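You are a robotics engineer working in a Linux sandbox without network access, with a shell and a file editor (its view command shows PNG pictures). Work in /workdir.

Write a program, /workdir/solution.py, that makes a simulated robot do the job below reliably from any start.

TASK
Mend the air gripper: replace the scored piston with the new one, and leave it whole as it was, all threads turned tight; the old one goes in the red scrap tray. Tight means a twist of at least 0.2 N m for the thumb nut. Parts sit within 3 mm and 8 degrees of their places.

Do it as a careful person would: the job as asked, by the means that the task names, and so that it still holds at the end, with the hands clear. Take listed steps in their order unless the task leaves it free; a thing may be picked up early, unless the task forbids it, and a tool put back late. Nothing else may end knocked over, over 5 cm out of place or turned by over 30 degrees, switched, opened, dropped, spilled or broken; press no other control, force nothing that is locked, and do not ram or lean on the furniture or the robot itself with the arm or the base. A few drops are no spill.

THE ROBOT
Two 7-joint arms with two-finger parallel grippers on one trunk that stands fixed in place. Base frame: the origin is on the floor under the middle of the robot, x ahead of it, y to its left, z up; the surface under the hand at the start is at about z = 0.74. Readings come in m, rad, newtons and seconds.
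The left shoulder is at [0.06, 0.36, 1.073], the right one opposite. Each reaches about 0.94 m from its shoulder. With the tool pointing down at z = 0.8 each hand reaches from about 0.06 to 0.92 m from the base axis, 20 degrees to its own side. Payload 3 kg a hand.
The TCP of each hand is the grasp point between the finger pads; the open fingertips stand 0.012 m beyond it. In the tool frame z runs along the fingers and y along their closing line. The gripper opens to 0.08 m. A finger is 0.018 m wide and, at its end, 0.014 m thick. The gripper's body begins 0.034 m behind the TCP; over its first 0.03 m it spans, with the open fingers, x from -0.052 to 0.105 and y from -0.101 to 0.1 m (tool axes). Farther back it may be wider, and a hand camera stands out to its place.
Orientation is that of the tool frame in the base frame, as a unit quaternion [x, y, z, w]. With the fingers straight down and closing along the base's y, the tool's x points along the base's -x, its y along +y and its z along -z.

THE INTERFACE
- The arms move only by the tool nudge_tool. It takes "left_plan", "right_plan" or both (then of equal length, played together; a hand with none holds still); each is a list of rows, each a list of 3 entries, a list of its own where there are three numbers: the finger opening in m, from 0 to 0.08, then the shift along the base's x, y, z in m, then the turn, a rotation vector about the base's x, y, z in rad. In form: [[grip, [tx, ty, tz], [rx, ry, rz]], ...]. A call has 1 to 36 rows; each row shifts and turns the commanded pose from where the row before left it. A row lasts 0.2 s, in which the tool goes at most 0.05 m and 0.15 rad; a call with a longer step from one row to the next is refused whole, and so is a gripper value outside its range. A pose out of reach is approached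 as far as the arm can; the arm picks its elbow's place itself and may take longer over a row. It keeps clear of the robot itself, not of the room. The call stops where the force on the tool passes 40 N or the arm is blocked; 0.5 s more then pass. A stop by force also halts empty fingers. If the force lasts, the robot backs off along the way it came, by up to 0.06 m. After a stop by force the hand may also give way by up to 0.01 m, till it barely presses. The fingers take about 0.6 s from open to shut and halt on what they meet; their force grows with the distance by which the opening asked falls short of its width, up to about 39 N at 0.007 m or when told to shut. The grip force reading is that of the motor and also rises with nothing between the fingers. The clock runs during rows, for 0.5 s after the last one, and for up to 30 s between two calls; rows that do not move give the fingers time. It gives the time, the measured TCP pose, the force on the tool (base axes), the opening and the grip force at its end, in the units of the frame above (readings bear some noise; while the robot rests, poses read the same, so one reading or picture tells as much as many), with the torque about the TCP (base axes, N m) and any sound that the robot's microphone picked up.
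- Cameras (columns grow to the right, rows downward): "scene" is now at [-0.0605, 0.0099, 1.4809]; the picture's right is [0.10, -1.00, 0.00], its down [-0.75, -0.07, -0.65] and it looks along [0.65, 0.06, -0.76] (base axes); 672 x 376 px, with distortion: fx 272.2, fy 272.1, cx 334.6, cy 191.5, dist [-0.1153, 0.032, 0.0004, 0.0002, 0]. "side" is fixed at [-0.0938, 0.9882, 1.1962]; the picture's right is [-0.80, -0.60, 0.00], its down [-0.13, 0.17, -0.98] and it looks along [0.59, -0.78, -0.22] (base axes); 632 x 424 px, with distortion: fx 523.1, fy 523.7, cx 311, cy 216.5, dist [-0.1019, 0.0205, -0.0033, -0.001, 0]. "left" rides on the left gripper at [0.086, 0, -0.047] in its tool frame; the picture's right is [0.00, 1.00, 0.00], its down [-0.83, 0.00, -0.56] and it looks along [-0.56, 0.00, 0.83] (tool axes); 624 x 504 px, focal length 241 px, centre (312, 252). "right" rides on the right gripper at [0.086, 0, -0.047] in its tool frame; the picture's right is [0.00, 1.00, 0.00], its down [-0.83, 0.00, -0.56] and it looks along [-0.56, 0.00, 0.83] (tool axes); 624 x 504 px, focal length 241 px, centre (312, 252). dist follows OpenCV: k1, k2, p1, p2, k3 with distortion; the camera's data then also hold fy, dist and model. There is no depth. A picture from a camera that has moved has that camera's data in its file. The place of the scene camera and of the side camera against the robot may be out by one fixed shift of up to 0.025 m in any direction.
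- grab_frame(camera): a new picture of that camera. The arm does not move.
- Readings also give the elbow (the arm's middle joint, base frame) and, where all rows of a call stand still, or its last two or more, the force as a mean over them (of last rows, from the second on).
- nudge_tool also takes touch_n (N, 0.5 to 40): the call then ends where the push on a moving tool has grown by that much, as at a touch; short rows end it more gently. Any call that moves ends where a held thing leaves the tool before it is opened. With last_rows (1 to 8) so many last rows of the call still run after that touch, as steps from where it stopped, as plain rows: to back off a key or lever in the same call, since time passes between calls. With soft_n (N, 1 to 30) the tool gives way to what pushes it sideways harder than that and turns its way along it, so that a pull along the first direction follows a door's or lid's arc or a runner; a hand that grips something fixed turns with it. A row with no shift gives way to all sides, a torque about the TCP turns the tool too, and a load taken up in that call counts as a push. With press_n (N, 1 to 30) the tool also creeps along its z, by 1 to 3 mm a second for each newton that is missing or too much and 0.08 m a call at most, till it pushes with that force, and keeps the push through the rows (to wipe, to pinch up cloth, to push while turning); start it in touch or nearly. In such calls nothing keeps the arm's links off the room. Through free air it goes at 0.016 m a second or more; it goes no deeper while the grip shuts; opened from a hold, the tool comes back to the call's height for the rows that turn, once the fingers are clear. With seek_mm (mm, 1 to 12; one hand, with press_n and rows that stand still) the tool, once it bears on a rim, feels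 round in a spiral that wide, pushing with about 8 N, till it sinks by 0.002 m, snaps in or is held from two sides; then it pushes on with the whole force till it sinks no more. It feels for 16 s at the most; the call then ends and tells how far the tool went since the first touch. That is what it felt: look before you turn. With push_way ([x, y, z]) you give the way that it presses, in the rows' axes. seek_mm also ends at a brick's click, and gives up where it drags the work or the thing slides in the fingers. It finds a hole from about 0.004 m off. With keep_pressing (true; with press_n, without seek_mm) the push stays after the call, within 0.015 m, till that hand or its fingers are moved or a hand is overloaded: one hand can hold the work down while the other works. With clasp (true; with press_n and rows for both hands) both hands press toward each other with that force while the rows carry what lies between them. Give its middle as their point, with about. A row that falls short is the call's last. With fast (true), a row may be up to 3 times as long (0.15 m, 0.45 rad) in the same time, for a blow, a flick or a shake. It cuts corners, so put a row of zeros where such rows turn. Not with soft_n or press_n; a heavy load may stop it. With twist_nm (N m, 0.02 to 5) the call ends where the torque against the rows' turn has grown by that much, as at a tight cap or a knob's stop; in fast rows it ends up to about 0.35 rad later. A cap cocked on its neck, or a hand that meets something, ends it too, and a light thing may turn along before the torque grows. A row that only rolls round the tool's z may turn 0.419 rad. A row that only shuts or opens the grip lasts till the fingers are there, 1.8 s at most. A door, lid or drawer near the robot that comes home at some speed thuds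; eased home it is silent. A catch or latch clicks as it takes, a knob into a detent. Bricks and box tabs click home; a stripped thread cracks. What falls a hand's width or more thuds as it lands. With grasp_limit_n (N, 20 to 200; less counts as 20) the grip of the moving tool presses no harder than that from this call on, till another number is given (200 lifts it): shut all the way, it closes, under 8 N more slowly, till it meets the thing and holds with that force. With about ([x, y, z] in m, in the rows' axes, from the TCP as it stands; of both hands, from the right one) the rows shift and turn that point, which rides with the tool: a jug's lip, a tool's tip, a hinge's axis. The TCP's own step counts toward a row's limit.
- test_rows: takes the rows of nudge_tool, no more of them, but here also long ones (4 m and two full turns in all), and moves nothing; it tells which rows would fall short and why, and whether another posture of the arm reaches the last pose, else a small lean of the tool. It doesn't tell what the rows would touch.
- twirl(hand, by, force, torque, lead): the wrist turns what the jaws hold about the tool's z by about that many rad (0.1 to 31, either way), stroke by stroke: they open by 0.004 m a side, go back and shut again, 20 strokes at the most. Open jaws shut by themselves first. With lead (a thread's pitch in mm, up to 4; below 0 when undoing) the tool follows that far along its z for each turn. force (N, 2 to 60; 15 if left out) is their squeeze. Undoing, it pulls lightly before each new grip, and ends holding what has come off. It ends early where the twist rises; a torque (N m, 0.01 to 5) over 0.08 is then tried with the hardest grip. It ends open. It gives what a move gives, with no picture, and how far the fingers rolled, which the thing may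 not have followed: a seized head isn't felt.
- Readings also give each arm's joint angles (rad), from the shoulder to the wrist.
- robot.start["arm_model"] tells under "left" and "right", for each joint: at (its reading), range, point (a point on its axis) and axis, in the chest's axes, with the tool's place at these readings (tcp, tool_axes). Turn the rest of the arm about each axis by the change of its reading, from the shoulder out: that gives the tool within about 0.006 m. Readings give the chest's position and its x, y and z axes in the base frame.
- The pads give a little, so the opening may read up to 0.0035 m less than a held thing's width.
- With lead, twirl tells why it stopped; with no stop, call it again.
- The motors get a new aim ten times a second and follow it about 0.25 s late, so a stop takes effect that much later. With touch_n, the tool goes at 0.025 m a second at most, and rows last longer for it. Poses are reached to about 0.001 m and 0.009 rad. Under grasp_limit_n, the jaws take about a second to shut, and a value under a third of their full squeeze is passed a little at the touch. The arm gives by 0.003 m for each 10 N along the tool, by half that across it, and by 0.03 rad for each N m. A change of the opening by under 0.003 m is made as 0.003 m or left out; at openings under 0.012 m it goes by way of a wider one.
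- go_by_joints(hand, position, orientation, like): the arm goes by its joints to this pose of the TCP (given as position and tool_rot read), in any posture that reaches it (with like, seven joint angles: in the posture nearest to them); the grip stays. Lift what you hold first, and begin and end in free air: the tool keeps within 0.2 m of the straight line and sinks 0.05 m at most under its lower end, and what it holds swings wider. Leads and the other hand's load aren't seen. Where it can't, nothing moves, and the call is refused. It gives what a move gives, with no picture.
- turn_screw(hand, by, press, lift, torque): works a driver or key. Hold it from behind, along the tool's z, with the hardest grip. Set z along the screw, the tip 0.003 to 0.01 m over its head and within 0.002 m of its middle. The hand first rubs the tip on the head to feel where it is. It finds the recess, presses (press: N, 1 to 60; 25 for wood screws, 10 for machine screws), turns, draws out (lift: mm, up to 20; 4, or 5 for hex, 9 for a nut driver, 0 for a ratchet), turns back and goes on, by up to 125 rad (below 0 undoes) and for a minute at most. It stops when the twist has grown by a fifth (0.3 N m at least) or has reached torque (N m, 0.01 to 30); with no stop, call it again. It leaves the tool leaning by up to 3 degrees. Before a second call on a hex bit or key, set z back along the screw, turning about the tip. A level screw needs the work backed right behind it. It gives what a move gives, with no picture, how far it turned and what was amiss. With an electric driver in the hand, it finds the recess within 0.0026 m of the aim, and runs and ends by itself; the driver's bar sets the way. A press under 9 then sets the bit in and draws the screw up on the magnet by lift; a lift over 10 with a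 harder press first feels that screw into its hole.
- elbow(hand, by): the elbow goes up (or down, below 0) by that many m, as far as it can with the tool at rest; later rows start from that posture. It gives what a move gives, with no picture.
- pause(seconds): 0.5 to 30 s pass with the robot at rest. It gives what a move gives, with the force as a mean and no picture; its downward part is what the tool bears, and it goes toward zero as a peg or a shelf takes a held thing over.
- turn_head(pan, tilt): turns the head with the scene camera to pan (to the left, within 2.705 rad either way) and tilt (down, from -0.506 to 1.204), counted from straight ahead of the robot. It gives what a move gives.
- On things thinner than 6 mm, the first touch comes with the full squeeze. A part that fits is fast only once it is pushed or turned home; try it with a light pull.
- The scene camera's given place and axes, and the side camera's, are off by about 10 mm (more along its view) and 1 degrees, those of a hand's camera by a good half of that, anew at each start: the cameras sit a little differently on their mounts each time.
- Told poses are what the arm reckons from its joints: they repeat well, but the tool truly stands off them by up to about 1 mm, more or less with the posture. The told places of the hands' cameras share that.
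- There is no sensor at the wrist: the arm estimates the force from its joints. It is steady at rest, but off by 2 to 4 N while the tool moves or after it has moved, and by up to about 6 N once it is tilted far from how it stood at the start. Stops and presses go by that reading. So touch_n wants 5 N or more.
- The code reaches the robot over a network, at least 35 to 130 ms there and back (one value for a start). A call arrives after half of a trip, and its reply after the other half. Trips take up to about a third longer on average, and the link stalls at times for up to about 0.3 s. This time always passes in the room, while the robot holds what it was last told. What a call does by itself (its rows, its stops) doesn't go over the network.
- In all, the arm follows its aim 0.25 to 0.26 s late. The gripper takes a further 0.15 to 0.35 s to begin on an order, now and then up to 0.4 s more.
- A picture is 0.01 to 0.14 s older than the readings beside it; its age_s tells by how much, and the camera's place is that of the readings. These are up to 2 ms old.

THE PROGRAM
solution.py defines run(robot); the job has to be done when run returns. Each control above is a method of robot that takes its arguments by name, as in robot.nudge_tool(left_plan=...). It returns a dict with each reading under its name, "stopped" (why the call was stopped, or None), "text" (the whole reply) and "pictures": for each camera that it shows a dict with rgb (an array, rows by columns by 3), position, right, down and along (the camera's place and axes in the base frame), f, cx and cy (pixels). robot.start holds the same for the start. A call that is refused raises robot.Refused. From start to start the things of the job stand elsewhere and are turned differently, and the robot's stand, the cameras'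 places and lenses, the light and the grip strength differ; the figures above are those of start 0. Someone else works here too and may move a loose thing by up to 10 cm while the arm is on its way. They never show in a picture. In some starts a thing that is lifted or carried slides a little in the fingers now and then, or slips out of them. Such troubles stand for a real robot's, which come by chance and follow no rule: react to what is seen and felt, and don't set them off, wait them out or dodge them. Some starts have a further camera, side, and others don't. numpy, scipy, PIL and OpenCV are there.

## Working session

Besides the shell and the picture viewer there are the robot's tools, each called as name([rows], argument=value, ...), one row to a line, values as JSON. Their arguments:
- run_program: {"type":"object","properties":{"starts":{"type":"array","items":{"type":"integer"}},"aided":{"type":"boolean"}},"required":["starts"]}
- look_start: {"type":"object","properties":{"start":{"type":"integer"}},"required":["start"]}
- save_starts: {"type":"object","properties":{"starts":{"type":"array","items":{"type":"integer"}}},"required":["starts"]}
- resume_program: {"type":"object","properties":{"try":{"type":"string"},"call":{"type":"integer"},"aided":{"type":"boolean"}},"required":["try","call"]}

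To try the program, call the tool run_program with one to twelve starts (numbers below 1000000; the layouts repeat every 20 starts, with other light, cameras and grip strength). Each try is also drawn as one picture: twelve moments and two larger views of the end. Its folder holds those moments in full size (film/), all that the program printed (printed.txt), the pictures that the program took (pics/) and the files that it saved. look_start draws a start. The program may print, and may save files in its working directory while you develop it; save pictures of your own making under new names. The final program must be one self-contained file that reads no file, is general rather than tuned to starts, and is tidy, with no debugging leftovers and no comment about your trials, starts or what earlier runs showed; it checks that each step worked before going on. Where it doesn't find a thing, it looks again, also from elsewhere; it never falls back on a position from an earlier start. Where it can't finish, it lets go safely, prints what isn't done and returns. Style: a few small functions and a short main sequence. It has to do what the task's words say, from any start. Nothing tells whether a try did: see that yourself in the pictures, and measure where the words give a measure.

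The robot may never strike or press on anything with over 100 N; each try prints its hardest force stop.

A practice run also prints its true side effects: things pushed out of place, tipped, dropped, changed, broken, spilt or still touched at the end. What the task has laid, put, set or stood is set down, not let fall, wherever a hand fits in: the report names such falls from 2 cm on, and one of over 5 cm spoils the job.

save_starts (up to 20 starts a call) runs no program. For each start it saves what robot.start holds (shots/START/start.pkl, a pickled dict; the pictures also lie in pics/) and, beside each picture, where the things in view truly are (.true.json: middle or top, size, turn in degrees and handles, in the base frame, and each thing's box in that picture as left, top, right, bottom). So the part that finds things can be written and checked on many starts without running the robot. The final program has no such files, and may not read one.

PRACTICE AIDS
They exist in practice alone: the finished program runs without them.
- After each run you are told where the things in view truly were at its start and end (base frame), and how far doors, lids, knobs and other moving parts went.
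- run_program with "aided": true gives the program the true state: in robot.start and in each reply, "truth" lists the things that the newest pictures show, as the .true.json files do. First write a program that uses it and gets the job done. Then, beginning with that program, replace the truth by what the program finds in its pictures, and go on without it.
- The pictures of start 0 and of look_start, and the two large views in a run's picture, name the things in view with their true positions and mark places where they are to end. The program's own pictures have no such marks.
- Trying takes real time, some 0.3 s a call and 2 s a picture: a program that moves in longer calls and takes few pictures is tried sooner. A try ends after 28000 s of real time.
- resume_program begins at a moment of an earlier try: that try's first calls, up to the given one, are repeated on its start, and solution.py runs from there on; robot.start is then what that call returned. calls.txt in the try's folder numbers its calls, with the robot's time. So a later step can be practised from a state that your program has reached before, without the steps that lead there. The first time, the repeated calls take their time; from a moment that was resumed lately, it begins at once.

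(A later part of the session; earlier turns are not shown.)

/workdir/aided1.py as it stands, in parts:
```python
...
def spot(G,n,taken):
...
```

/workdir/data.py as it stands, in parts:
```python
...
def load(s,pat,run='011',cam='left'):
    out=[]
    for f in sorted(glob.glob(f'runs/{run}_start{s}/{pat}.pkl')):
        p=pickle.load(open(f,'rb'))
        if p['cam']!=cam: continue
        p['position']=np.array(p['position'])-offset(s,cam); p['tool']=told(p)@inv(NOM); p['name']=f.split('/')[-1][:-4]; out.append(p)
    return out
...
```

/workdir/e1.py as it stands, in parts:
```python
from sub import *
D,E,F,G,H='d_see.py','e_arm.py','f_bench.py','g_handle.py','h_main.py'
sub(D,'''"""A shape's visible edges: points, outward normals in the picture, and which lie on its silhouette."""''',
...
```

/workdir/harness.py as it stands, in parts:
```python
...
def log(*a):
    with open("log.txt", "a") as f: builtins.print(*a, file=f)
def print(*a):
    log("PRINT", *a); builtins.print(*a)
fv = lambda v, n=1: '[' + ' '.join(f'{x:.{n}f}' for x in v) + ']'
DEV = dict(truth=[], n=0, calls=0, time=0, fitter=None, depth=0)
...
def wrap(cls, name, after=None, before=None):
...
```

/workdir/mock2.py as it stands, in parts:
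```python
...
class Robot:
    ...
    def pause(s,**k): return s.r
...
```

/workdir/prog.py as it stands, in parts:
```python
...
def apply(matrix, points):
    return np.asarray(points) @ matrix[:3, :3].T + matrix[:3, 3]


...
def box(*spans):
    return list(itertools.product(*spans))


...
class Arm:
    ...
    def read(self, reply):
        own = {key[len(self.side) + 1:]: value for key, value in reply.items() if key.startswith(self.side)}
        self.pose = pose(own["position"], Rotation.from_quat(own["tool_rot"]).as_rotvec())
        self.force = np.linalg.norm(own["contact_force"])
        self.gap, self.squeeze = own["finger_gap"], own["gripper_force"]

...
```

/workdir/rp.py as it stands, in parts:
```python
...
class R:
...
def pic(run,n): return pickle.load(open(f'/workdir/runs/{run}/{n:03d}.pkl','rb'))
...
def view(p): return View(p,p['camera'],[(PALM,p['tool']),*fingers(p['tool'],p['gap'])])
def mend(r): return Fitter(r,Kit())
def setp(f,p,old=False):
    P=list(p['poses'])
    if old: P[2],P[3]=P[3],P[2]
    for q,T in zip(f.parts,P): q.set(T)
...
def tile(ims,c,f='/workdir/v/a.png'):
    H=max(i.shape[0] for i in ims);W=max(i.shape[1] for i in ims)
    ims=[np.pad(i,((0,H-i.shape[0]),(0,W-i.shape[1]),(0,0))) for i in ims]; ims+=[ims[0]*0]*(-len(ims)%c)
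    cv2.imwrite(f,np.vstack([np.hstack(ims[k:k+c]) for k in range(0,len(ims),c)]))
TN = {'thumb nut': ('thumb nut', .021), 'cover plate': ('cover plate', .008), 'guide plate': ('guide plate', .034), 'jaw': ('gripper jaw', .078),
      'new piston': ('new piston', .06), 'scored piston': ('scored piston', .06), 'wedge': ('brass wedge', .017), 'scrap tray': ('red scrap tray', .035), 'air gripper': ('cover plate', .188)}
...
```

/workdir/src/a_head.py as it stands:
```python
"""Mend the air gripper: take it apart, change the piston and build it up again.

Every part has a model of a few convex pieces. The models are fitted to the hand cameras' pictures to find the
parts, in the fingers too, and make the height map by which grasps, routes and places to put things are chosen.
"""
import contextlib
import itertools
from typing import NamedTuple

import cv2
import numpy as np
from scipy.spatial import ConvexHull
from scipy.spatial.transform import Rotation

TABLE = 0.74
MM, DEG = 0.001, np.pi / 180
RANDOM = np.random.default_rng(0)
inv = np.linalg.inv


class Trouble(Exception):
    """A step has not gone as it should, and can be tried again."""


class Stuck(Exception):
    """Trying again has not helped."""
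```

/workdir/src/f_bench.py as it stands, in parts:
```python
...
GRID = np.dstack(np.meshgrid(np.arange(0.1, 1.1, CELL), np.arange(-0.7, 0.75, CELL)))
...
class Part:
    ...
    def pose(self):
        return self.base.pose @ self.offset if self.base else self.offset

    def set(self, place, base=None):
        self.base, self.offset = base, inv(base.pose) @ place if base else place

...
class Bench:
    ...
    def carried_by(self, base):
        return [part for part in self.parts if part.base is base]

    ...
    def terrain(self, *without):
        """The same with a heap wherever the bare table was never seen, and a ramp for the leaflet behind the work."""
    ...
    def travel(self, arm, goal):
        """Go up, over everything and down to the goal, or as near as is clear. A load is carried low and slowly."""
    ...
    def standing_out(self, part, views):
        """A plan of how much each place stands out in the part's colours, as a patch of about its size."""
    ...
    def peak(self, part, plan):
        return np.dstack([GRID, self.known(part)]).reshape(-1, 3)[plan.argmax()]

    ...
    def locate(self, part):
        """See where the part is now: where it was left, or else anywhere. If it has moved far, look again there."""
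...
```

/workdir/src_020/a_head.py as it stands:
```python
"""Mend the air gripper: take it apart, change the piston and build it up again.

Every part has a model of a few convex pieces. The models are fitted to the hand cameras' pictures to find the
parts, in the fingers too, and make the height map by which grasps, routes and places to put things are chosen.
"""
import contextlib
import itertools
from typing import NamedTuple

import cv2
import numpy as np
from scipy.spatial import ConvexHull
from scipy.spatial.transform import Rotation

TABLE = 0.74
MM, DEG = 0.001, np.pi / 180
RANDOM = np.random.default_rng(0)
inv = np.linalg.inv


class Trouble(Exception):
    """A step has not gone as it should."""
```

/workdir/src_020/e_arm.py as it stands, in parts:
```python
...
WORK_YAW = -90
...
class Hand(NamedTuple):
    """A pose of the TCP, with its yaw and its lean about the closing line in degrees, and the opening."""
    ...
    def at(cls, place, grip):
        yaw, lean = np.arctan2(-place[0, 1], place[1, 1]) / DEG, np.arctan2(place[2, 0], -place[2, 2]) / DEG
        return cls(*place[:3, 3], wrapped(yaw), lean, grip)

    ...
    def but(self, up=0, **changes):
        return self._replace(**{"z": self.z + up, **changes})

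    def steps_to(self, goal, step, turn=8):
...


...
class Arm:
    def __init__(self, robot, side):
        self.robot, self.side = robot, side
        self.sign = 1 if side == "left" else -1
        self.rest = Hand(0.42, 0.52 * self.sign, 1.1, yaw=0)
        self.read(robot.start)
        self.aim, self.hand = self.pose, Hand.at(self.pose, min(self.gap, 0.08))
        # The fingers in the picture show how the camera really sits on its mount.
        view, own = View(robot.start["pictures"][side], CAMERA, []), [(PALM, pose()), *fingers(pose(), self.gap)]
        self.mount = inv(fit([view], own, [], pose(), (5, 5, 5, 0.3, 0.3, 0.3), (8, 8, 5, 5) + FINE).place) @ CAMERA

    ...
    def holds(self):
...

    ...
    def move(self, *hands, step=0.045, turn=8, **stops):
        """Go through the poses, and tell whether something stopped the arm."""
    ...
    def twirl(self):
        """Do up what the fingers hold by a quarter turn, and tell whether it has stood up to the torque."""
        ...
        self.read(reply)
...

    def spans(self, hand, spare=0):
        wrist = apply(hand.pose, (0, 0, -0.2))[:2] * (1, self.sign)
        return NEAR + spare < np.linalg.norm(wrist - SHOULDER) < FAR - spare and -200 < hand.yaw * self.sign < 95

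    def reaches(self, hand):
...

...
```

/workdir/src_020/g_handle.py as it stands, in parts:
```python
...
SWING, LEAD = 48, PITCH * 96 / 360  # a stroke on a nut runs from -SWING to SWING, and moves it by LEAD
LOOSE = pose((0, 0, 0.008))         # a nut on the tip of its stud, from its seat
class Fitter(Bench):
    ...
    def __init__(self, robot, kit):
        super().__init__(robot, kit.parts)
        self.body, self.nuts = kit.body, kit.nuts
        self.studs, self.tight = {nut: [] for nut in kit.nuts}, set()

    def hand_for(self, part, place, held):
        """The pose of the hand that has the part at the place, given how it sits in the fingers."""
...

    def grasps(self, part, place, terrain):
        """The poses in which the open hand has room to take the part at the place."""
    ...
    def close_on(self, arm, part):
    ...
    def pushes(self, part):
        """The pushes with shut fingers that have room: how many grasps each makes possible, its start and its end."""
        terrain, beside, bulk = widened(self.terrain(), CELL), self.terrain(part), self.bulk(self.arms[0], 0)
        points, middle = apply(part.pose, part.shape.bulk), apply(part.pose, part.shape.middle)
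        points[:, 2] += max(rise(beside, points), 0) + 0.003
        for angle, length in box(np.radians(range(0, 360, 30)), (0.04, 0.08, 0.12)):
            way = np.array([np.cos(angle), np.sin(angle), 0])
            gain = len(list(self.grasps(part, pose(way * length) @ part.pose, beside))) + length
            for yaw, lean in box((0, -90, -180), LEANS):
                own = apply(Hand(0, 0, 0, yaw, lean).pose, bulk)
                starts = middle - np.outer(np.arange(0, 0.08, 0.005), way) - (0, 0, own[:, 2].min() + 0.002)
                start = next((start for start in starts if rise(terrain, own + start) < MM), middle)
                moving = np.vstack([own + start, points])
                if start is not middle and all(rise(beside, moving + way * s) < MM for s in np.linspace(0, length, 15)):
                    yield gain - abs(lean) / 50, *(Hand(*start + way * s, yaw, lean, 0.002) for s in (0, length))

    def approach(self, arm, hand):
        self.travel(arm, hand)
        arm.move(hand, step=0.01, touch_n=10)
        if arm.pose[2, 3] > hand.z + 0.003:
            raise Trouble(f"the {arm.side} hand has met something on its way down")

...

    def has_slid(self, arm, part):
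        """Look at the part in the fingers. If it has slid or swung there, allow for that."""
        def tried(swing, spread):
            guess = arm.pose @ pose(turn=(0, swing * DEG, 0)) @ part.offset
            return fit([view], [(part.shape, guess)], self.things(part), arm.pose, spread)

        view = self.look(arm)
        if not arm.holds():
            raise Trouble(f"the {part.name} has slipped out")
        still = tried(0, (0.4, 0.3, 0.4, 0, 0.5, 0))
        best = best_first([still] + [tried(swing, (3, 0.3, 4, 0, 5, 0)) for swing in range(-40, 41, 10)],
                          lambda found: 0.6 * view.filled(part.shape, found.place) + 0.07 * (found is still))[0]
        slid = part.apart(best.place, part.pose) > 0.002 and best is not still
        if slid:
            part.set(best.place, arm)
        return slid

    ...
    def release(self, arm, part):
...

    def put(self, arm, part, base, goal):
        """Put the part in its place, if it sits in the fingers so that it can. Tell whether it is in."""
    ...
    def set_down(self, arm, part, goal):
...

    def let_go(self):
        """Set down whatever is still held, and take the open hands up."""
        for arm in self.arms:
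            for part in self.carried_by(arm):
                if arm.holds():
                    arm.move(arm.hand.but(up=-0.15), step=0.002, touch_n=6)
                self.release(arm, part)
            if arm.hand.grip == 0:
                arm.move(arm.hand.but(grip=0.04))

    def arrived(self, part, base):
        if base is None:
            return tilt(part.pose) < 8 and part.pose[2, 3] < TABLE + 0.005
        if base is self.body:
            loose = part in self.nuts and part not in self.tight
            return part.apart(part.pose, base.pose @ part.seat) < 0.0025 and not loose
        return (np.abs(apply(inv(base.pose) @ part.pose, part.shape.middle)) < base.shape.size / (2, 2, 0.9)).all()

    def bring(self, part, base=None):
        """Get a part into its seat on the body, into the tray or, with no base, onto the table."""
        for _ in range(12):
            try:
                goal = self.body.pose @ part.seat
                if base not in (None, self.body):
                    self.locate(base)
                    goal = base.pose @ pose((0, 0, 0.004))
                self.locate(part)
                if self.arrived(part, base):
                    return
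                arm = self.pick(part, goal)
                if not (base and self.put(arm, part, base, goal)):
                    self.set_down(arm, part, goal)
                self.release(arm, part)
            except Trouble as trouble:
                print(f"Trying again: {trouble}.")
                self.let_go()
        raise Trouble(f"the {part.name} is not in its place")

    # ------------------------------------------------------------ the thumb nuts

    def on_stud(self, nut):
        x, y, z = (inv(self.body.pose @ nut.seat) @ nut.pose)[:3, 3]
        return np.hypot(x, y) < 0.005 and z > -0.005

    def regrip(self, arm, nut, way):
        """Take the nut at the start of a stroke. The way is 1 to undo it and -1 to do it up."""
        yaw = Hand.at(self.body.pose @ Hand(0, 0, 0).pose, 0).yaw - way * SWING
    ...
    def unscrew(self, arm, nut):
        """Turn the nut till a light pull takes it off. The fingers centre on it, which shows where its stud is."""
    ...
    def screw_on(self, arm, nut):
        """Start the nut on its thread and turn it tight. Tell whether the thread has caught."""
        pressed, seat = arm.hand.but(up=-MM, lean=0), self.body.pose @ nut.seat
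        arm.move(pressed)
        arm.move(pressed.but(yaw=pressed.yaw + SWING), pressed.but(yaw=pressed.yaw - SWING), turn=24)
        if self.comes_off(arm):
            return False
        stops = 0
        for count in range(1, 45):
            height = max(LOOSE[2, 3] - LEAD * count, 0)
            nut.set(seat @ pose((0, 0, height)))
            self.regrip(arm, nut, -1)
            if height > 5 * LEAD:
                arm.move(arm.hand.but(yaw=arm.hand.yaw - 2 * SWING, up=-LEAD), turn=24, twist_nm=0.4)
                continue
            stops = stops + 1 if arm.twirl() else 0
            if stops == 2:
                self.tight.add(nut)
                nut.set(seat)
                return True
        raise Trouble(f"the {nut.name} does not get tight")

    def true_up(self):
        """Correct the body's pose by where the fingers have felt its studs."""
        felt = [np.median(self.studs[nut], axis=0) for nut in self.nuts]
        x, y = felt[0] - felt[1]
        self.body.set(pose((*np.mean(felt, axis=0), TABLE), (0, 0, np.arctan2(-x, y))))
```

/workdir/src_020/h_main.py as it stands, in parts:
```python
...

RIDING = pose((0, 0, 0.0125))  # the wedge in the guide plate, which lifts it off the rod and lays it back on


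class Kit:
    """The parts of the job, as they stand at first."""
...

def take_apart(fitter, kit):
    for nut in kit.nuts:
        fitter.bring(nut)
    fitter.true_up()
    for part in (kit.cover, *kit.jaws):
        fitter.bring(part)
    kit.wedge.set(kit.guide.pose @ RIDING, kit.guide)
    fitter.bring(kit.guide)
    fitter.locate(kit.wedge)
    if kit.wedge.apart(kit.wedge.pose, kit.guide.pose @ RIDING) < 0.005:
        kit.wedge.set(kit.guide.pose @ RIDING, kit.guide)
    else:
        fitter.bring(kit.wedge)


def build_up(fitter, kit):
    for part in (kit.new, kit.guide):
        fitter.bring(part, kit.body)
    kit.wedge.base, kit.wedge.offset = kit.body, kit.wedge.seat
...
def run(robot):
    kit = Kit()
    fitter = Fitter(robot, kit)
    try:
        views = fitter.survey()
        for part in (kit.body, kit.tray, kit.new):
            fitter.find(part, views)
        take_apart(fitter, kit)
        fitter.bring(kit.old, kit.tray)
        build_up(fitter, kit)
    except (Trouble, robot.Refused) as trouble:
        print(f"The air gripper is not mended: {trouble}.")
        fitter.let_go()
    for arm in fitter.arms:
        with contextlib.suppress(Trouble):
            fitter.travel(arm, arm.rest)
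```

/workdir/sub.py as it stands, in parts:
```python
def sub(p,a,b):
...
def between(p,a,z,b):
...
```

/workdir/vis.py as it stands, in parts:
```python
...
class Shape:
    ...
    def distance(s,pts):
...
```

```bash
cd /workdir; cat harness.py drops.py mock2.py build.py sub.py; cat rp.py t28.py
```

```text
# ================= development harness
import builtins, pickle, time, traceback, functools
def log(*a):
    with open("log.txt", "a") as f: builtins.print(*a, file=f)
def print(*a):
    log("PRINT", *a); builtins.print(*a)
fv = lambda v, n=1: '[' + ' '.join(f'{x:.{n}f}' for x in v) + ']'
DEV = dict(truth=[], n=0, calls=0, time=0, fitter=None, depth=0)
TN = {'thumb nut': ('thumb nut', .021), 'cover plate': ('cover plate', .008), 'guide plate': ('guide plate', .034), 'jaw': ('gripper jaw', .078),
      'new piston': ('new piston', .06), 'scored piston': ('scored piston', .06), 'wedge': ('brass wedge', .017), 'scrap tray': ('red scrap tray', .035), 'air gripper': ('cover plate', .188)}
def err(part, place=None):
    place = part.pose if place is None else place
    name, h = TN[part.name]; c = apply(place, (0, 0, h / 2))
    L = [t for t in DEV['truth'] if t['name'] == name]
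    s = f"{part.name} at {fv(c*1000,0)} h{np.degrees(np.arctan2(place[1,0],place[0,0])):.0f} t{tilt(place):.0f}"
    if not L: return s
    t = min(L, key=lambda t: np.linalg.norm(t['centre'] - c))
    return s + f" ERR {fv((c - t['centre'])*1000)} true y{t['yaw']} t{t['tilt']}"
class Spy:
    def __init__(s, robot): s.r = robot; s.start = robot.start; s.Refused = robot.Refused
    def __getattr__(s, k):
        def call(**kw):
            rep = k == 'nudge_tool' and DEV.get('drop') and inject(s.r, kw) or getattr(s.r, k)(**kw); DEV['calls'] += 1
            if rep.get('truth'): DEV['truth'] = rep['truth']
            DEV['time'] = rep.get('time', DEV['time']); DEV['last'] = rep
            if k == 'test_rows' and 'every row' not in rep['text']: log('   test_rows:', rep['text'][:200].replace('\n', ' '))
            return rep
        return call
DROP = 0
def inject(robot, kw):
    if DEV['drop'] == 'across' and 'touch_n' in kw: return None
    DEV['drop'] = None; key = [k for k in kw if k.endswith('_plan')][0]; rows = kw[key]; gap = DEV['fitter'].arms[key[0] == 'r'].gap
    k = int(DEV['rng'].integers(len(rows)))
    rows = rows[:k] + [[min(gap + 0.008, 0.08), t, w] for g, t, w in rows[k:k + 3]]
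    log(f"INJECT at row {k} of {len(kw[key])} {'lift' if 'touch_n' in kw else 'across'}")
    robot.nudge_tool(**dict(kw, **{key: rows})); DEV['calls'] += 2
    robot.nudge_tool(**{key: [[rows[-1][0], [0, 0, 0], [0, 0, 0]]] * 2})
    return dict(robot.nudge_tool(**{key: [[0, [0, 0, 0], [0, 0, 0]]]}), stopped='injected')
def arm_drop(s, arm, goal):
    if s.carried_by(arm) and DEV['rng'].random() < DROP: DEV['drop'] = 'lift' if DEV['rng'].random() < 0.2 else 'across'
def wrap(cls, name, after=None, before=None):
    f = getattr(cls, name)
    @functools.wraps(f)
    def g(*a, **k):
        try: before and before(*a, **k)
        except Exception as e: log('HOOK', name, repr(e))
        r = f(*a, **k)
        try: after and after(r, *a, **k)
        except Exception as e: log('HOOK', name, repr(e))
        return r
    setattr(cls, name, g)
def moved(r, arm, *hands, **k):
    l = DEV['last']; h = hands[-1]
    heard = [x for x in l['text'].split('\n') if x.startswith('heard')]
    log(f"    . c{DEV['calls']} t={DEV['time']} {arm.side[0]} p={fv(arm.pose[:3,3]*1000)} e={fv((arm.pose[:3,3]-h[:3])*1000)} y{h.yaw:.0f} l{h.lean:.0f} F={fv(l[arm.side+'_contact_force'],0)} gap={arm.gap*1000:.1f} sq={arm.squeeze:.0f} {heard or ''}", ('STOP ' + str(l['stopped'])[:70]) if r else '')
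def looked(v, arm):
    DEV['n'] += 1; f = DEV['fitter']
    pickle.dump(dict(rgb=v.rgb, f=v.focal, cx=v.centre[0], cy=v.centre[1], camera=v.camera, tool=arm.pose, gap=arm.gap, truth=DEV['truth'], poses=[p.pose for p in f.parts], call=DEV['calls']), open(f"{DEV['n']:03d}.pkl", 'wb'))
    log(f"   pic {DEV['n']} c{DEV['calls']}")
wrap(Bench, 'travel', lambda *a: DEV.update(drop=None), arm_drop)
wrap(Arm, 'move', moved); wrap(Arm, 'look', looked)
wrap(Fitter, '__init__', lambda r, s, *a: DEV.update(fitter=s))
wrap(Bench, 'fit_at_rest', lambda r, s, views, part, guess, *a, **k: a or k or log(f"  fit {r.match:.2f} moved {part.apart(r.place, guess)*1000:.1f} {err(part, r.place)}"))
wrap(Bench, 'examine', lambda r, s, part, *a: log(f"  examined -> {r} {err(part)}"), lambda s, part, spot, *a: log(f"  examine {part.name} {fv(spot*1000,0)}"))
wrap(Bench, 'find', None, lambda s, part, *a: log(f" find {part.name}"))
wrap(Bench, 'fit_anyhow', lambda r, s, views, part, *a: log(f"  anyhow {r.match:.2f} {err(part, r.place)}"))
wrap(Fitter, 'bring', None, lambda s, part, base=None: log(f"BRING {part.name} -> {base and base.name} t={DEV['time']} c{DEV['calls']} wall={time.time()-DEV['t0']:.0f}"))
wrap(Fitter, 'has_slid', lambda r, s, arm, part: log(f"  hold {'SLID' if r else 'ok'} {DEV['fits'][-10]:.2f} vs {max(DEV['fits'][-9:]):.2f} by {part.apart(part.pose, arm.pose @ DEV['off'])*1000:.1f} {err(part)}"), lambda s, arm, part: DEV.update(off=part.offset))
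wrap(Arm, 'seek', lambda r, arm: log(f"  SEEK to {fv(arm.pose[:3,3]*1000)} {str(DEV['last']['stopped'])[:110]}"))
DEV['fits'] = []
_fit = fit
def fit(*a, **k):
    r = _fit(*a, **k); DEV['fits'].append(r.match + (0.6 * a[0][0].filled(a[1][0][0], r.place) if a[4][3] == 0 else 0)); return r
wrap(Fitter, 'lower', lambda r, s, arm, part, hand, w: log(f"  lowered {'ok' if r else 'BLOCKED'} short {(arm.pose[2,3]-hand.z)*1000:.1f}"))
wrap(Arm, 'twirl', lambda r, arm: log(f"  twirl {r} rolled {DEV['last'].get('fingers rolled')} yaw {arm.hand.yaw:.0f} t={DEV['time']} {str(DEV['last']['stopped'])[:60]}"))
wrap(Fitter, 'push_clear', lambda r, s, part: log(f"  PUSHED {err(part)}"))
wrap(Fitter, 'true_up', lambda r, s: log(f"TRUE_UP {fv(s.body.pose[:3,3]*1000)} {turn_of(s.body.pose)[2]/DEG:.2f} n={[len(v)//2 for v in s.studs.values()]}"), lambda s: log(f"before {fv(s.body.pose[:3,3]*1000)} {turn_of(s.body.pose)[2]/DEG:.2f}"))
_run = run
def run(robot):
    DEV['t0'] = time.time(); DEV['rng'] = np.random.default_rng(int(robot.start['pictures']['left']['rgb'].sum()))
    try: _run(Spy(robot))
    except Exception as e: log(traceback.format_exc()); print("CRASH", repr(e))
    log('END', DEV['time'], 'calls', DEV['calls'], 'wall', round(time.time() - DEV['t0']), 'cpu', round(time.process_time()))
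DROP = 0.22
import os,pickle,sys,numpy as np
sys.path.insert(0,'/workdir'); os.makedirs('/tmp/mk',exist_ok=True); os.chdir('/tmp/mk'); os.system('rm -f /tmp/mk/*')
import solution as S
from scipy.spatial.transform import Rotation as Ro
class Robot:
    Refused=RuntimeError
    def __init__(s):
        s.start=pickle.load(open('/workdir/shots/15/start.pkl','rb')); s.r=dict(s.start); s.r['stopped']=None; s.r['text']=''; s.n=0; s.tw=0
    def nudge_tool(s,**k):
        s.r=dict(s.r); s.r['stopped']=None
        for side in ('left','right'):
            rows=k.get(side+'_plan',[]); assert len(rows)<=36
            for g,t,w in rows:
                assert 0<=g<=0.08 and np.linalg.norm(t)<=0.05 and (np.linalg.norm(w)<=0.15 or np.linalg.norm(w)<=0.4191 and np.hypot(*w[:2])<0.02),(g,t,w)
                s.r[side+'_position']=np.add(s.r[side+'_position'],t); s.r[side+'_tool_rot']=(Ro.from_rotvec(w)*Ro.from_quat(s.r[side+'_tool_rot'])).as_quat()
                s.r[side+'_finger_gap']=g or (s.r[side+'_finger_gap']-0.02 if s.r[side+'_gripper_force']==0 else s.r[side+'_finger_gap']); s.r[side+'_gripper_force']=0 if g else 40; s.r[side+'_moment']=[0,0,0.4]
        if k.get('touch_n')==6 and len(k.get('left_plan') or k.get('right_plan'))<35: s.r['stopped']='touch'; s.r['left_position']=s.r['left_position']+[0,0,0.003]
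        if 'twist_nm' in k: s.r['stopped']='twist'
        s.r['time']+=1; return s.r
    def twirl(s,**k): return dict(s.r,stopped='rose to the torque asked for')
    def pause(s,**k): return s.r
    def grab_frame(s,camera): return dict(s.r,pictures=s.start['pictures'])
    def test_rows(s,**k): return dict(text='every row is in reach')
S._fit=lambda views,items,*a,**k:S.Fit(items[0][1],0.9,100)
P={'air gripper':(0.57,0.05,0.74),'scrap tray':(0.56,-0.29,0.74),'new piston':(0.42,0.057,0.74)}
oa=S.Bench.fit_anyhow
def anyhow(s,views,part,spot,g):
    oa(s,views,part,spot,g); return S.Fit(S.pose(P[part.name]),0.9,100)
S.Bench.fit_anyhow=anyhow
def look(s,arm): s.bare=(S.GRID[...,0]<0.75)&(S.GRID[...,0]>0.15); return arm.look()
S.Bench.look=look
S.View.filled=lambda *a:0.9
S.Fitter.comes_off=lambda s,arm: not getattr(s,'up',0)
ob=S.build_up
def bu(f,k): f.up=1; ob(f,k)
S.build_up=bu
S.run(Robot())
import sys,glob
src=''.join(open(f).read() for f in sorted(glob.glob('/workdir/src/*.py')))
open('/workdir/prog.py','w').write(src)
open('/workdir/solution.py','w').write(src+''.join(open('/workdir/'+f).read() for f in sys.argv[1:]))
print(len(src.split('\n')),'lines; longest',max(map(len,src.split('\n'))))
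def sub(p,a,b):
    p='/workdir/src/'+p if '/' not in p else p
    s=open(p).read(); assert s.count(a)==1,(p,s.count(a),a); open(p,'w').write(s.replace(a,b))
def between(p,a,z,b):
    p='/workdir/src/'+p if '/' not in p else p
    s=open(p).read(); i=s.index(a); j=s.index(z,i); open(p,'w').write(s[:i]+b+s[j:])
from prog import *
import pickle,glob,sys,time
np.set_printoptions(precision=2,suppress=True,linewidth=200)
class R:
    def __init__(s,n): s.start=pickle.load(open(f'/workdir/shots/{n%20}/start.pkl','rb'))
def pic(run,n): return pickle.load(open(f'/workdir/runs/{run}/{n:03d}.pkl','rb'))
def count(run): return len(glob.glob(f'/workdir/runs/{run}/[0-9]*.pkl'))
def view(p): return View(p,p['camera'],[(PALM,p['tool']),*fingers(p['tool'],p['gap'])])
def mend(r): return Fitter(r,Kit())
def setp(f,p,old=False):
    P=list(p['poses'])
    if old: P[2],P[3]=P[3],P[2]
    for q,T in zip(f.parts,P): q.set(T)
def replay(f,run,upto):
    for n in range(1,upto+1):
        p=pic(run,n); v=view(p); f.arms[0].look=lambda:v; f.look(f.arms[0]); setp(f,p,run[:3]=='014'); f.terrain()
def overlay(v,items,s=1):
    im=cv2.resize((255*(v.rgb[:,:,::-1]/255.)**0.7).astype(np.uint8),None,fx=s,fy=s,interpolation=cv2.INTER_CUBIC)
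    for sh,T in items:
        p,n,rim,_=v.outline(sh,T,items)
        for q,r in zip(v.project(p),rim): cv2.circle(im,tuple(np.round(((q+0.5)*s-0.5)*16).astype(int)),12,(0,0,255) if r else (255,0,255),-1,cv2.LINE_AA,4)
    return im[::-1,::-1].copy()
def tile(ims,c,f='/workdir/v/a.png'):
    H=max(i.shape[0] for i in ims);W=max(i.shape[1] for i in ims)
    ims=[np.pad(i,((0,H-i.shape[0]),(0,W-i.shape[1]),(0,0))) for i in ims]; ims+=[ims[0]*0]*(-len(ims)%c)
    cv2.imwrite(f,np.vstack([np.hstack(ims[k:k+c]) for k in range(0,len(ims),c)]))
TN = {'thumb nut': ('thumb nut', .021), 'cover plate': ('cover plate', .008), 'guide plate': ('guide plate', .034), 'jaw': ('gripper jaw', .078),
      'new piston': ('new piston', .06), 'scored piston': ('scored piston', .06), 'wedge': ('brass wedge', .017), 'scrap tray': ('red scrap tray', .035), 'air gripper': ('cover plate', .188)}
def err(p,part,place):
    name,h=TN[part.name]; c=apply(place,(0,0,h/2)); L=[t for t in p['truth'] if t['name']==name]
    if not L: return np.full(3,np.nan),np.nan
    t=min(L,key=lambda t:np.linalg.norm(t['centre']-c)); return (c-t['centre'])*1000,t['tilt']
# regression of fit_anyhow over the recorded searches
import sys,os,importlib
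from rp import *
from multiprocessing import Pool
cv2.setNumThreads(1)
def job(run):
    f=mend(R(0)); res=[]; L=open(f'runs/{run}/log.txt').read().split('\n'); seen=0
    for a,l in enumerate(L):
        if not l.startswith('  anyhow '): continue
        b=max(i for i in range(a) if L[i].startswith('  examine '))
        ns=[int(x.split()[1]) for x in L[b:a] if x.startswith('   pic')]
        if not ns or ns[-1]<10 or (run=='020_start47' and ns[-1]>31): continue
        name=L[b][10:L[b].index(' [')]; spot=np.array(L[b][L[b].index('[')+1:-1].split(),float)/1000
        p=pic(run,ns[-1]); setp(f,p); exp=any(x.startswith('  fit ') for x in L[b:a])
        part=min([q for q in f.parts if q.name==name],key=lambda q:np.linalg.norm(apply(q.pose,q.shape.middle)-spot) if exp else q.pose[2,3])
        V=[view(pic(run,n)) for n in ns]; t=time.time()
        r=f.fit_anyhow(V,part,spot,(part.pose,) if exp else ())
        e,tt=err(p,part,r.place); good=np.linalg.norm(e)<4 and abs(tt-tilt(r.place))<8
        T=[t for t in p['truth'] if t['name']==TN[name][0]]; d=min([np.linalg.norm(np.array(t['centre'])[:2]-spot[:2]) for t in T] or [9])
        tag=('ok  ' if good else 'WRONG') if r.match>FOUND else ('miss' if d<0.1 else 'none')
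        res.append(f"{tag} {run[4:]} {ns[-1]} {name:14} m={r.match:.2f} was {l.split()[1]} d={d*1000:.0f} e={e} t{tilt(r.place):.0f}/{tt} {time.time()-t:.0f}s")
    return res
with Pool(2) as P:
    for r in P.imap(job,sys.argv[1:]): print('\n'.join(r),flush=True)
```

```bash
cd /workdir; python3 build.py; grep -v '^ok' o1.txt; cat > t30.py <<'E'
from rp import *
def case(run,ns,name):
    f=mend(R(0)); p=pic(run,ns[-1]); setp(f,p)
    L=open(f'runs/{run}/log.txt').read().split('\n'); a=[i for i,l in enumerate(L) if l.startswith(f'   pic {ns[-1]} ')][0]
    b=max(i for i in range(a) if L[i].startswith('  examine ')); spot=np.array(L[b][L[b].index('[')+1:-1].split(),float)/1000
    part=[q for q in f.parts if q.name==name][0]; V=[view(pic(run,n)) for n in ns]
    T=[t for t in p['truth'] if t['name']==TN[name][0]]
    print(run,'spot',spot,'truth',T[0]['centre'],T[0]['yaw'],T[0]['tilt'],T[0]['size'])
    print('peak',f.peak(part,f.standing_out(part,V)-3*np.linalg.norm(GRID-spot[:2],axis=2)))
    print([(q.name,q.pose[:3,3].round(3)) for q in f.parts if q.name=='wedge'])
    return V
V=case('020_start48',[36,37],'guide plate')+case('020_start54',[37,38],'guide plate')
tile([v.rgb[::-1,::-1,::-1] for v in V],2)
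E
timeout 300 python3 t30.py
```

```text
946 lines; longest 120
WRONG start42 81 cover plate    m=0.42 was 0.29 d=130 e=[102.81   1.58 116.11] t84/180 20s
WRONG start42 86 cover plate    m=0.98 was 0.98 d=56 e=[ 0.18 -0.48  0.25] t0/180 5s
WRONG start42 90 cover plate    m=0.97 was 0.97 d=24 e=[-0.57 -1.75  0.7 ] t0/180 5s
none start46 61 guide plate    m=0.34 was 0.38 d=167 e=[178.24   7.08 150.03] t4/0 31s
miss start48 37 guide plate    m=0.38 was 0.28 d=14 e=[ -7.45 -31.56 158.66] t53/5 44s
WRONG start48 93 wedge          m=0.73 was 0.77 d=0 e=[-0.54  8.97 -1.4 ] t180/0 7s
miss start49 28 jaw            m=0.36 was 0.49 d=76 e=[-38.86 -44.46 -88.79] t90/0 31s
miss start49 30 jaw            m=0.42 was 0.51 d=16 e=[1.35 2.68 5.16] t0/0 23s
none start49 35 jaw            m=0.30 was 0.40 d=172 e=[106.42 131.76  67.69] t36/0 29s
WRONG start51 89 thumb nut      m=0.69 was 0.70 d=31 e=[ 1.12 -0.02 -1.1 ] t70/60 3s
miss start54 38 guide plate    m=0.37 was 0.38 d=39 e=[-3.85  1.93 19.71] t15/0 29s
020_start48 spot [0.56 0.2  0.84] truth [0.557, 0.182, 0.764] -90.0 5 [0.17, 0.054, 0.034]
peak [0.56 0.2  0.86]
[('wedge', array([0.56, 0.2 , 0.84]))]
020_start54 spot [0.51 0.46 0.78] truth [0.518, 0.423, 0.757] -93.0 0 [0.17, 0.054, 0.034]
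peak [0.51 0.46 0.8 ]
[('wedge', array([0.51, 0.46, 0.78]))]
```

View /workdir/v/a.png

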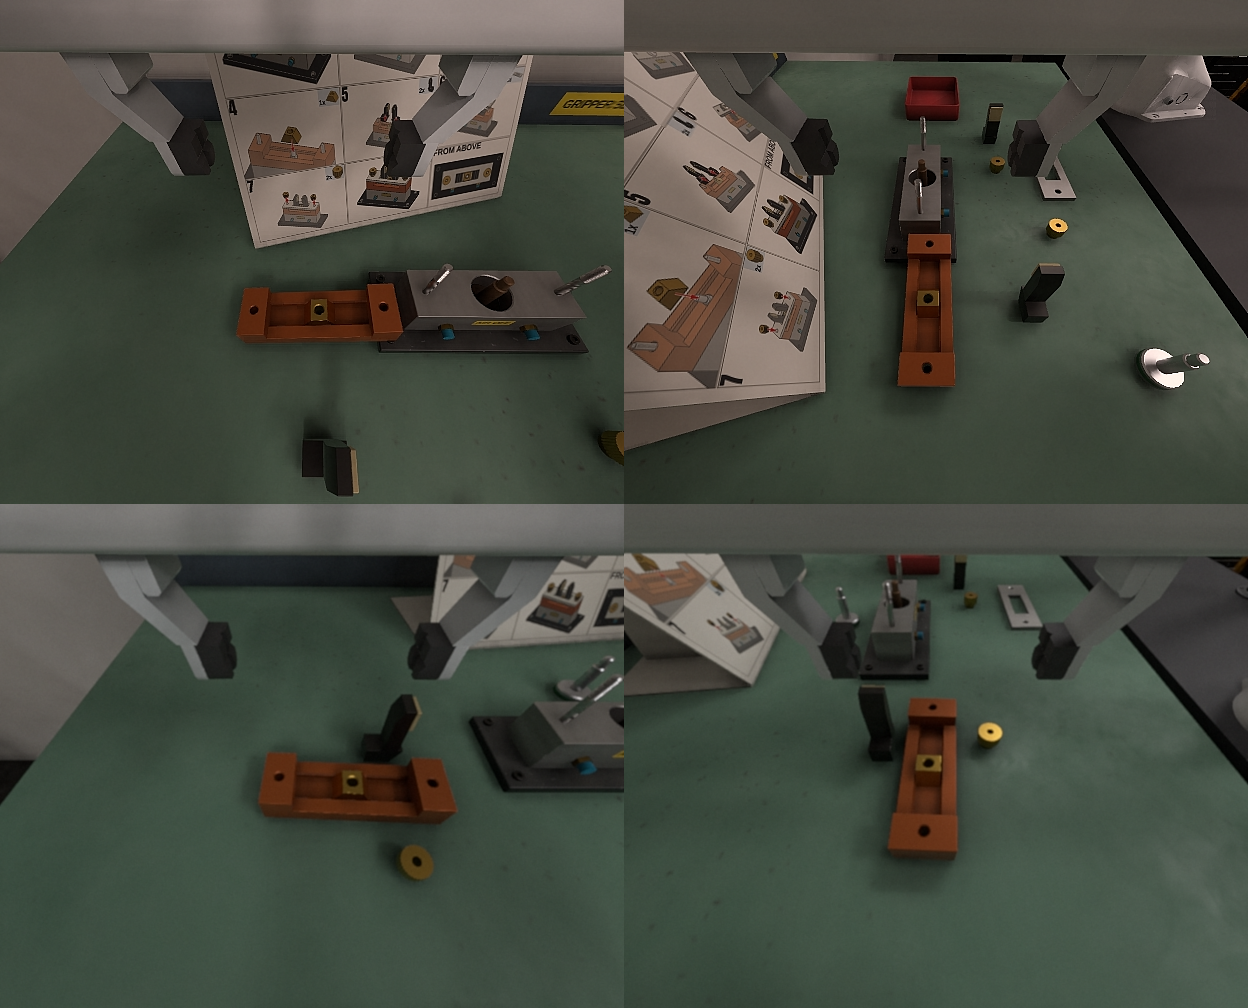

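```bash
cd /workdir; cat > ed40.py <<'E'
from sub import *
sub('a_head.py','from scipy.spatial import ConvexHull\n','from scipy.spatial import ConvexHull, distance\n')
# arm
sub('e_arm.py','''        self.rest = Hand(0.42, 0.52 * self.sign, 1.1, yaw=0)
''','''        self.rest, self.posture = Hand(0.42, 0.52 * self.sign, 1.1, yaw=0), list(robot.start[side + "_joint angles"])
''')
sub('e_arm.py','''    def spans(self''','''    def unwind(self):
        """Bring the arm, which has to be in free air, to its rest in the posture that it began with."""
        turn = Rotation.from_matrix(self.rest.pose[:3, :3]).as_quat().tolist()
        with contextlib.suppress(self.robot.Refused):
            self.read(self.robot.go_by_joints(hand=self.side, position=list(self.rest[:3]), orientation=turn,
                                              like=self.posture))
        self.hand, self.aim = Hand.at(self.pose, self.hand.grip), self.pose

    def spans(self''')
# handling
sub('g_handle.py','''        self.studs, self.tight = {nut: [] for nut in kit.nuts}, set()
''','''        self.studs, self.tight, self.failed = {nut: [] for nut in kit.nuts}, set(), []
''')
sub('g_handle.py','''            gain = len(list(self.grasps(part, pose(way * length) @ part.pose, beside))) + length
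''','''            gain = sum(map(self.arms[0].spans, self.grasps(part, pose(way * length) @ part.pose, beside))) + length
''')
between('g_handle.py','    def approach(self','    def has_slid','''    def feasible(self, arm, hand):
        """Tell whether the arm gets to the pose, and nothing like it has just failed."""
        alike = (np.allclose(hand[:5], old[:5], atol=(0.01, 0.01, 0.01, 8, 5)) for old in self.failed)
        return not any(alike) and self.reaches(arm, hand)

    def approach(self, arm, hand):
        self.failed.append(hand)
        self.travel(arm, hand)
        arm.move(hand, step=0.01, touch_n=10)
        if arm.pose[2, 3] > hand.z + 0.003:
            raise Trouble(f"the {arm.side} hand has met something on its way down")

    def push_clear(self, part):
        for (_, start, end), arm in box(sorted(self.pushes(part), reverse=True), self.arms):
            if arm.spans(end) and self.feasible(arm, start):
                self.approach(arm, start)
                arm.move(end, step=0.005, touch_n=15)
                part.set(pose(arm.pose[:3, 3] - start[:3]) @ part.pose)
                arm.move(arm.hand.steps_to(start, 0.01)[0])
                return
        self.failed.clear()
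        raise Trouble(f"there is no room to grasp or push the {part.name}")

    def pick(self, part, goal):
        """Take the part, if possible so that it can go straight to its goal. Gives the arm, if one has room."""
        def cost(hand):
            end = self.hand_for(part, goal, inv(hand.pose) @ part.pose)
            return abs(end.lean) + abs(end.yaw - WORK_YAW) / 10 + abs(hand.yaw - WORK_YAW) / 20 + hand.z / MM

        arms = sorted(self.arms, key=lambda arm: not arm.spans(Hand(*goal[:3, 3])))
        for hand, arm in box(sorted(self.grasps(part, part.pose, self.terrain()), key=cost), arms):
            if self.feasible(arm, hand):
                self.approach(arm, hand)
                if part in self.nuts and self.on_stud(part):
                    self.unscrew(arm, part)
                else:
                    self.close_on(arm, part)
                self.failed.clear()
                return arm
        return None

''')
between('g_handle.py','    def let_go(self','    def arrived','''    def shift(self, part, base, goal):
        """Move the part to its goal or, failing that, onto the open table. Tell whether it could be grasped."""
        arm = self.pick(part, goal)
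        if arm:
            if not (base and self.put(arm, part, base, goal)):
                self.set_down(arm, part, goal)
            self.release(arm, part)
        return bool(arm)

    def neighbours(self, part):
        """The loose parts that are near enough to this one to hinder the hand, the nearest first."""
        def gap(other):
            return distance.cdist(*(apply(each.pose, each.shape.bulk)[:, :2] for each in (part, other))).min()

        loose = [other for other in self.parts if other.width and (not other.base or other.name == part.name)]
        near = [other for other in loose if other is not part and gap(other) < 0.03 + 2 * other.shape.size[2]]
        return sorted(near, key=gap)

    def make_room(self, part):
        """Move a neighbour away from the part, or else push the part itself into the open."""
        for other in self.neighbours(part):
            goal = self.body.pose @ other.seat
            goal[:2, 3] = part.pose[:2, 3]
            if self.shift(other, None, goal):
                return self.locate(other)
        return self.push_clear(part)

    def withdraw(self):
        """Set down whatever is still held, and take both hands to their rest."""
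        for arm in self.arms:
            for part in self.carried_by(arm):
                if arm.holds():
                    arm.move(arm.hand.but(up=-0.15), step=0.002, touch_n=6)
                self.release(arm, part)
            if arm.hand.grip == 0:
                arm.move(arm.hand.but(grip=0.04))
            with contextlib.suppress(Trouble):
                self.travel(arm, arm.rest.but(grip=arm.hand.grip))
            if arm.hand.z > 1:
                arm.unwind()

''')
between('g_handle.py','    def bring(self','    # ------------------------------------------------------------ the thumb','''    def take_stock(self, part, beneath):
        """A part that has gone astray may have upset its neighbours and the parts beneath its seat: see to them."""
        for other in self.neighbours(part):
            with contextlib.suppress(Trouble):
                self.locate(other)
        if beneath:
            self.bring(part)
            for other in beneath:
                self.bring(other, self.body)

    def bring(self, part, base=None, beneath=()):
        """Get a part into its seat on the body, into the tray or, with no base, onto the table."""
        for attempt in range(14):
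            try:
                goal = self.body.pose @ part.seat
                if base not in (None, self.body):
                    self.locate(base)
                    goal = base.pose @ pose((0, 0, 0.004))
                self.locate(part)
                if self.arrived(part, base):
                    return part.set(part.pose, base)
                if attempt:
                    self.take_stock(part, beneath)
                if not self.shift(part, base, goal):
                    self.make_room(part)
            except Trouble as trouble:
                print(f"Trying again: {trouble}.")
                self.withdraw()
        raise Stuck(f"the {part.name} is not in its place")

''')
between('g_handle.py','''        stops = 0
''','    def true_up','''        for height in np.arange(LOOSE[2, 3] - LEAD, 5.5 * LEAD, -LEAD):
            nut.set(seat @ pose((0, 0, height)))
            self.regrip(arm, nut, -1)
            arm.move(arm.hand.but(yaw=arm.hand.yaw - 2 * SWING, up=-LEAD), turn=24, twist_nm=0.4)
        self.tighten(arm, nut)
        return True

    def tighten(self, arm, nut):
        """Twirl the nut home and give it a last slow turn. It is tight if it then stands up to the torque again."""
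        def stands():
            self.regrip(arm, nut, -1)
            return arm.twirl()

        for _ in range(25):
            nut.set(self.body.pose @ nut.seat)
            if stands():
                self.regrip(arm, nut, -1)
                arm.move(arm.hand.but(yaw=arm.hand.yaw - 30), turn=3)
                if stands():
                    return self.tight.add(nut)
        raise Trouble(f"the {nut.name} does not get tight")

''')
sub('h_main.py','''RIDING = pose((0, 0, 0.0125))  # the wedge in the guide plate, which lifts it off the rod and lays it back on


''','')
between('h_main.py','def take_apart','def run(','''def take_apart(fitter, kit):
    for nut in kit.nuts:
        fitter.bring(nut)
    fitter.true_up()
    for part in (kit.cover, *kit.jaws, kit.wedge, kit.guide):
        fitter.bring(part)


def build_up(fitter, kit):
    for part in (kit.new, kit.guide, kit.wedge, kit.jaws[1]):
        fitter.bring(part, kit.body)
    fitter.bring(kit.jaws[0], kit.body, beneath=kit.jaws[1:])
    fitter.bring(kit.cover, kit.body, beneath=kit.jaws)
    fitter.bring(kit.nuts[1], kit.body)
    fitter.bring(kit.nuts[0], kit.body, beneath=kit.nuts[1:])


''')
between('h_main.py','    except (Trouble','''            fitter.travel(arm, arm.rest)''','''    except (Trouble, Stuck, robot.Refused) as trouble:
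        print(f"The air gripper is not mended: {trouble}.")
    fitter.withdraw()
''')
sub('h_main.py','''            fitter.travel(arm, arm.rest)
''','')
sub('/workdir/harness.py','lambda s, part, base=None: log(f"BRING','lambda s, part, base=None, beneath=(): log(f"BRING')
sub('/workdir/harness.py',"wrap(Fitter, 'true_up'","""wrap(Fitter, 'make_room', None, lambda s, part: log(f"  MAKE_ROOM {part.name}: {[o.name for o in s.neighbours(part)]}"))
wrap(Fitter, 'take_stock', None, lambda s, part, b: log(f"  STOCK {part.name}: {[o.name for o in s.neighbours(part)]}"))
wrap(Arm, 'unwind', lambda r, arm: log(f"  UNWOUND {arm.side} {fv(arm.pose[:3,3]*1000)} {fv(DEV['last'][arm.side+'_joint angles'],2)} t={DEV['time']} {DEV['last']['stopped']}"), lambda arm: log(f"  unwind from {fv(DEV['last'].get(arm.side+'_joint angles',[]),2)} t={DEV['time']}"))
wrap(Fitter, 'true_up'""")
sub('/workdir/mock2.py',"    def pause(","    def go_by_joints(s,**k): return s.r\n    def pause(")
E
python3 ed40.py; tail -32 src/h_main.py; python3 - <<'E'
import pickle
s=pickle.load(open('/workdir/shots/15/start.pkl','rb')); print([k for k in s], type(s['left_joint angles']), s['left_joint angles'])
E
python3 build.py harness.py; timeout 500 python3 mock2.py; grep -v '^    \. \|^   pic\|^  exam\|^  fit' /tmp/mk/log.txt | tail -50
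```

```text
def take_apart(fitter, kit):
    for nut in kit.nuts:
        fitter.bring(nut)
    fitter.true_up()
    for part in (kit.cover, *kit.jaws, kit.wedge, kit.guide):
        fitter.bring(part)


def build_up(fitter, kit):
    for part in (kit.new, kit.guide, kit.wedge, kit.jaws[1]):
        fitter.bring(part, kit.body)
    fitter.bring(kit.jaws[0], kit.body, beneath=kit.jaws[1:])
    fitter.bring(kit.cover, kit.body, beneath=kit.jaws)
    fitter.bring(kit.nuts[1], kit.body)
    fitter.bring(kit.nuts[0], kit.body, beneath=kit.nuts[1:])


def run(robot):
    kit = Kit()
    fitter = Fitter(robot, kit)
    try:
        views = fitter.survey()
        for part in (kit.body, kit.tray, kit.new):
            fitter.find(part, views)
        take_apart(fitter, kit)
        fitter.bring(kit.old, kit.tray)
        build_up(fitter, kit)
    except (Trouble, Stuck, robot.Refused) as trouble:
        print(f"The air gripper is not mended: {trouble}.")
    fitter.withdraw()
['stopped', 'text', 'time', 'left_position', 'left_tool_rot', 'left_contact_force', 'left_moment', 'left_finger_gap', 'left_gripper_force', 'left_joint angles', 'left_elbow', 'right_position', 'right_tool_rot', 'right_contact_force', 'right_moment', 'right_finger_gap', 'right_gripper_force', 'right_joint angles', 'right_elbow', 'chest position', 'chest axes', 'head pan, tilt', 'pictures', 'arm_model'] <class 'list'> [0.106, 0.03, 0.04, 2.112, -0.002, 1.0, 0.148]
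997 lines; longest 120
  hold ok 1.44 vs 1.44 by 0.0 cover plate at [440 214 754] h-0 t0
  lowered ok short -7.0
BRING jaw -> None t=47.0 c122 wall=3
  hold ok 1.44 vs 1.44 by 0.0 jaw at [390 -34 789] h-0 t0
  lowered ok short -7.0
BRING jaw -> None t=58.0 c149 wall=4
  hold ok 1.44 vs 1.44 by 0.0 jaw at [320 34 789] h180 t0
  lowered ok short -7.0
BRING wedge -> None t=69.0 c176 wall=4
  hold ok 1.44 vs 1.44 by 0.0 wedge at [390 -220 759] h-0 t0
  lowered ok short -7.0
BRING guide plate -> None t=80.0 c203 wall=5
  hold ok 1.44 vs 1.44 by 0.0 guide plate at [280 -140 767] h-0 t0
  lowered ok short -7.0
BRING scored piston -> scrap tray t=91.0 c230 wall=6
  hold ok 1.44 vs 1.44 by 0.0 scored piston at [560 -290 784] h-0 t0
  lowered ok short -10.0
BRING new piston -> air gripper t=109.0 c276 wall=7
  hold ok 1.44 vs 1.44 by 0.0 new piston at [570 50 836] h15 t0
  lowered ok short 0.1
BRING guide plate -> air gripper t=121.0 c304 wall=8
  hold ok 1.44 vs 1.44 by 0.0 guide plate at [570 50 877] h0 t0
  lowered ok short 0.0
BRING wedge -> air gripper t=133.0 c332 wall=8
  hold ok 1.44 vs 1.44 by 0.0 wedge at [570 50 843] h-0 t0
  lowered ok short 0.0
BRING jaw -> air gripper t=144.0 c359 wall=8
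  hold ok 1.44 vs 1.44 by 0.0 jaw at [570 20 879] h180 t0
  lowered ok short 0.0
BRING jaw -> air gripper t=155.0 c386 wall=9
  hold ok 1.44 vs 1.44 by 0.0 jaw at [570 80 879] h-0 t0
  lowered ok short 0.0
BRING cover plate -> air gripper t=166.0 c413 wall=9
  hold ok 1.44 vs 1.44 by 0.0 cover plate at [570 50 900] h-0 t0
  lowered ok short 0.0
BRING thumb nut -> air gripper t=178.0 c441 wall=10
  hold ok 1.44 vs 1.44 by 0.0 thumb nut at [570 -20 871] h-0 t0
  lowered ok short 0.0
  twirl True rolled None yaw -42 t=225.0 rose to the torque asked for
  twirl True rolled None yaw -42 t=228.0 rose to the torque asked for
BRING thumb nut -> air gripper t=231.0 c512 wall=10
  hold ok 1.44 vs 1.44 by 0.0 thumb nut at [570 120 871] h-0 t0
  lowered ok short 0.0
  twirl True rolled None yaw -42 t=278.0 rose to the torque asked for
  twirl True rolled None yaw -42 t=281.0 rose to the torque asked for
  unwind from [0.11 0.03 0.04 2.11 -0.00 1.00 0.15] t=285.0
  UNWOUND left [420.0 520.0 1100.0] [0.11 0.03 0.04 2.11 -0.00 1.00 0.15] t=285.0 None
  unwind from [0.20 -0.06 0.09 2.00 0.01 1.20 0.29] t=286.0
  UNWOUND right [420.0 -520.0 1100.0] [0.20 -0.06 0.09 2.00 0.01 1.20 0.29] t=286.0 None
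END 286.0 calls 587 wall 11 cpu 11
```

```bash
cd /workdir; python3 build.py harness.py drops.py
```

```text
997 lines; longest 120
```

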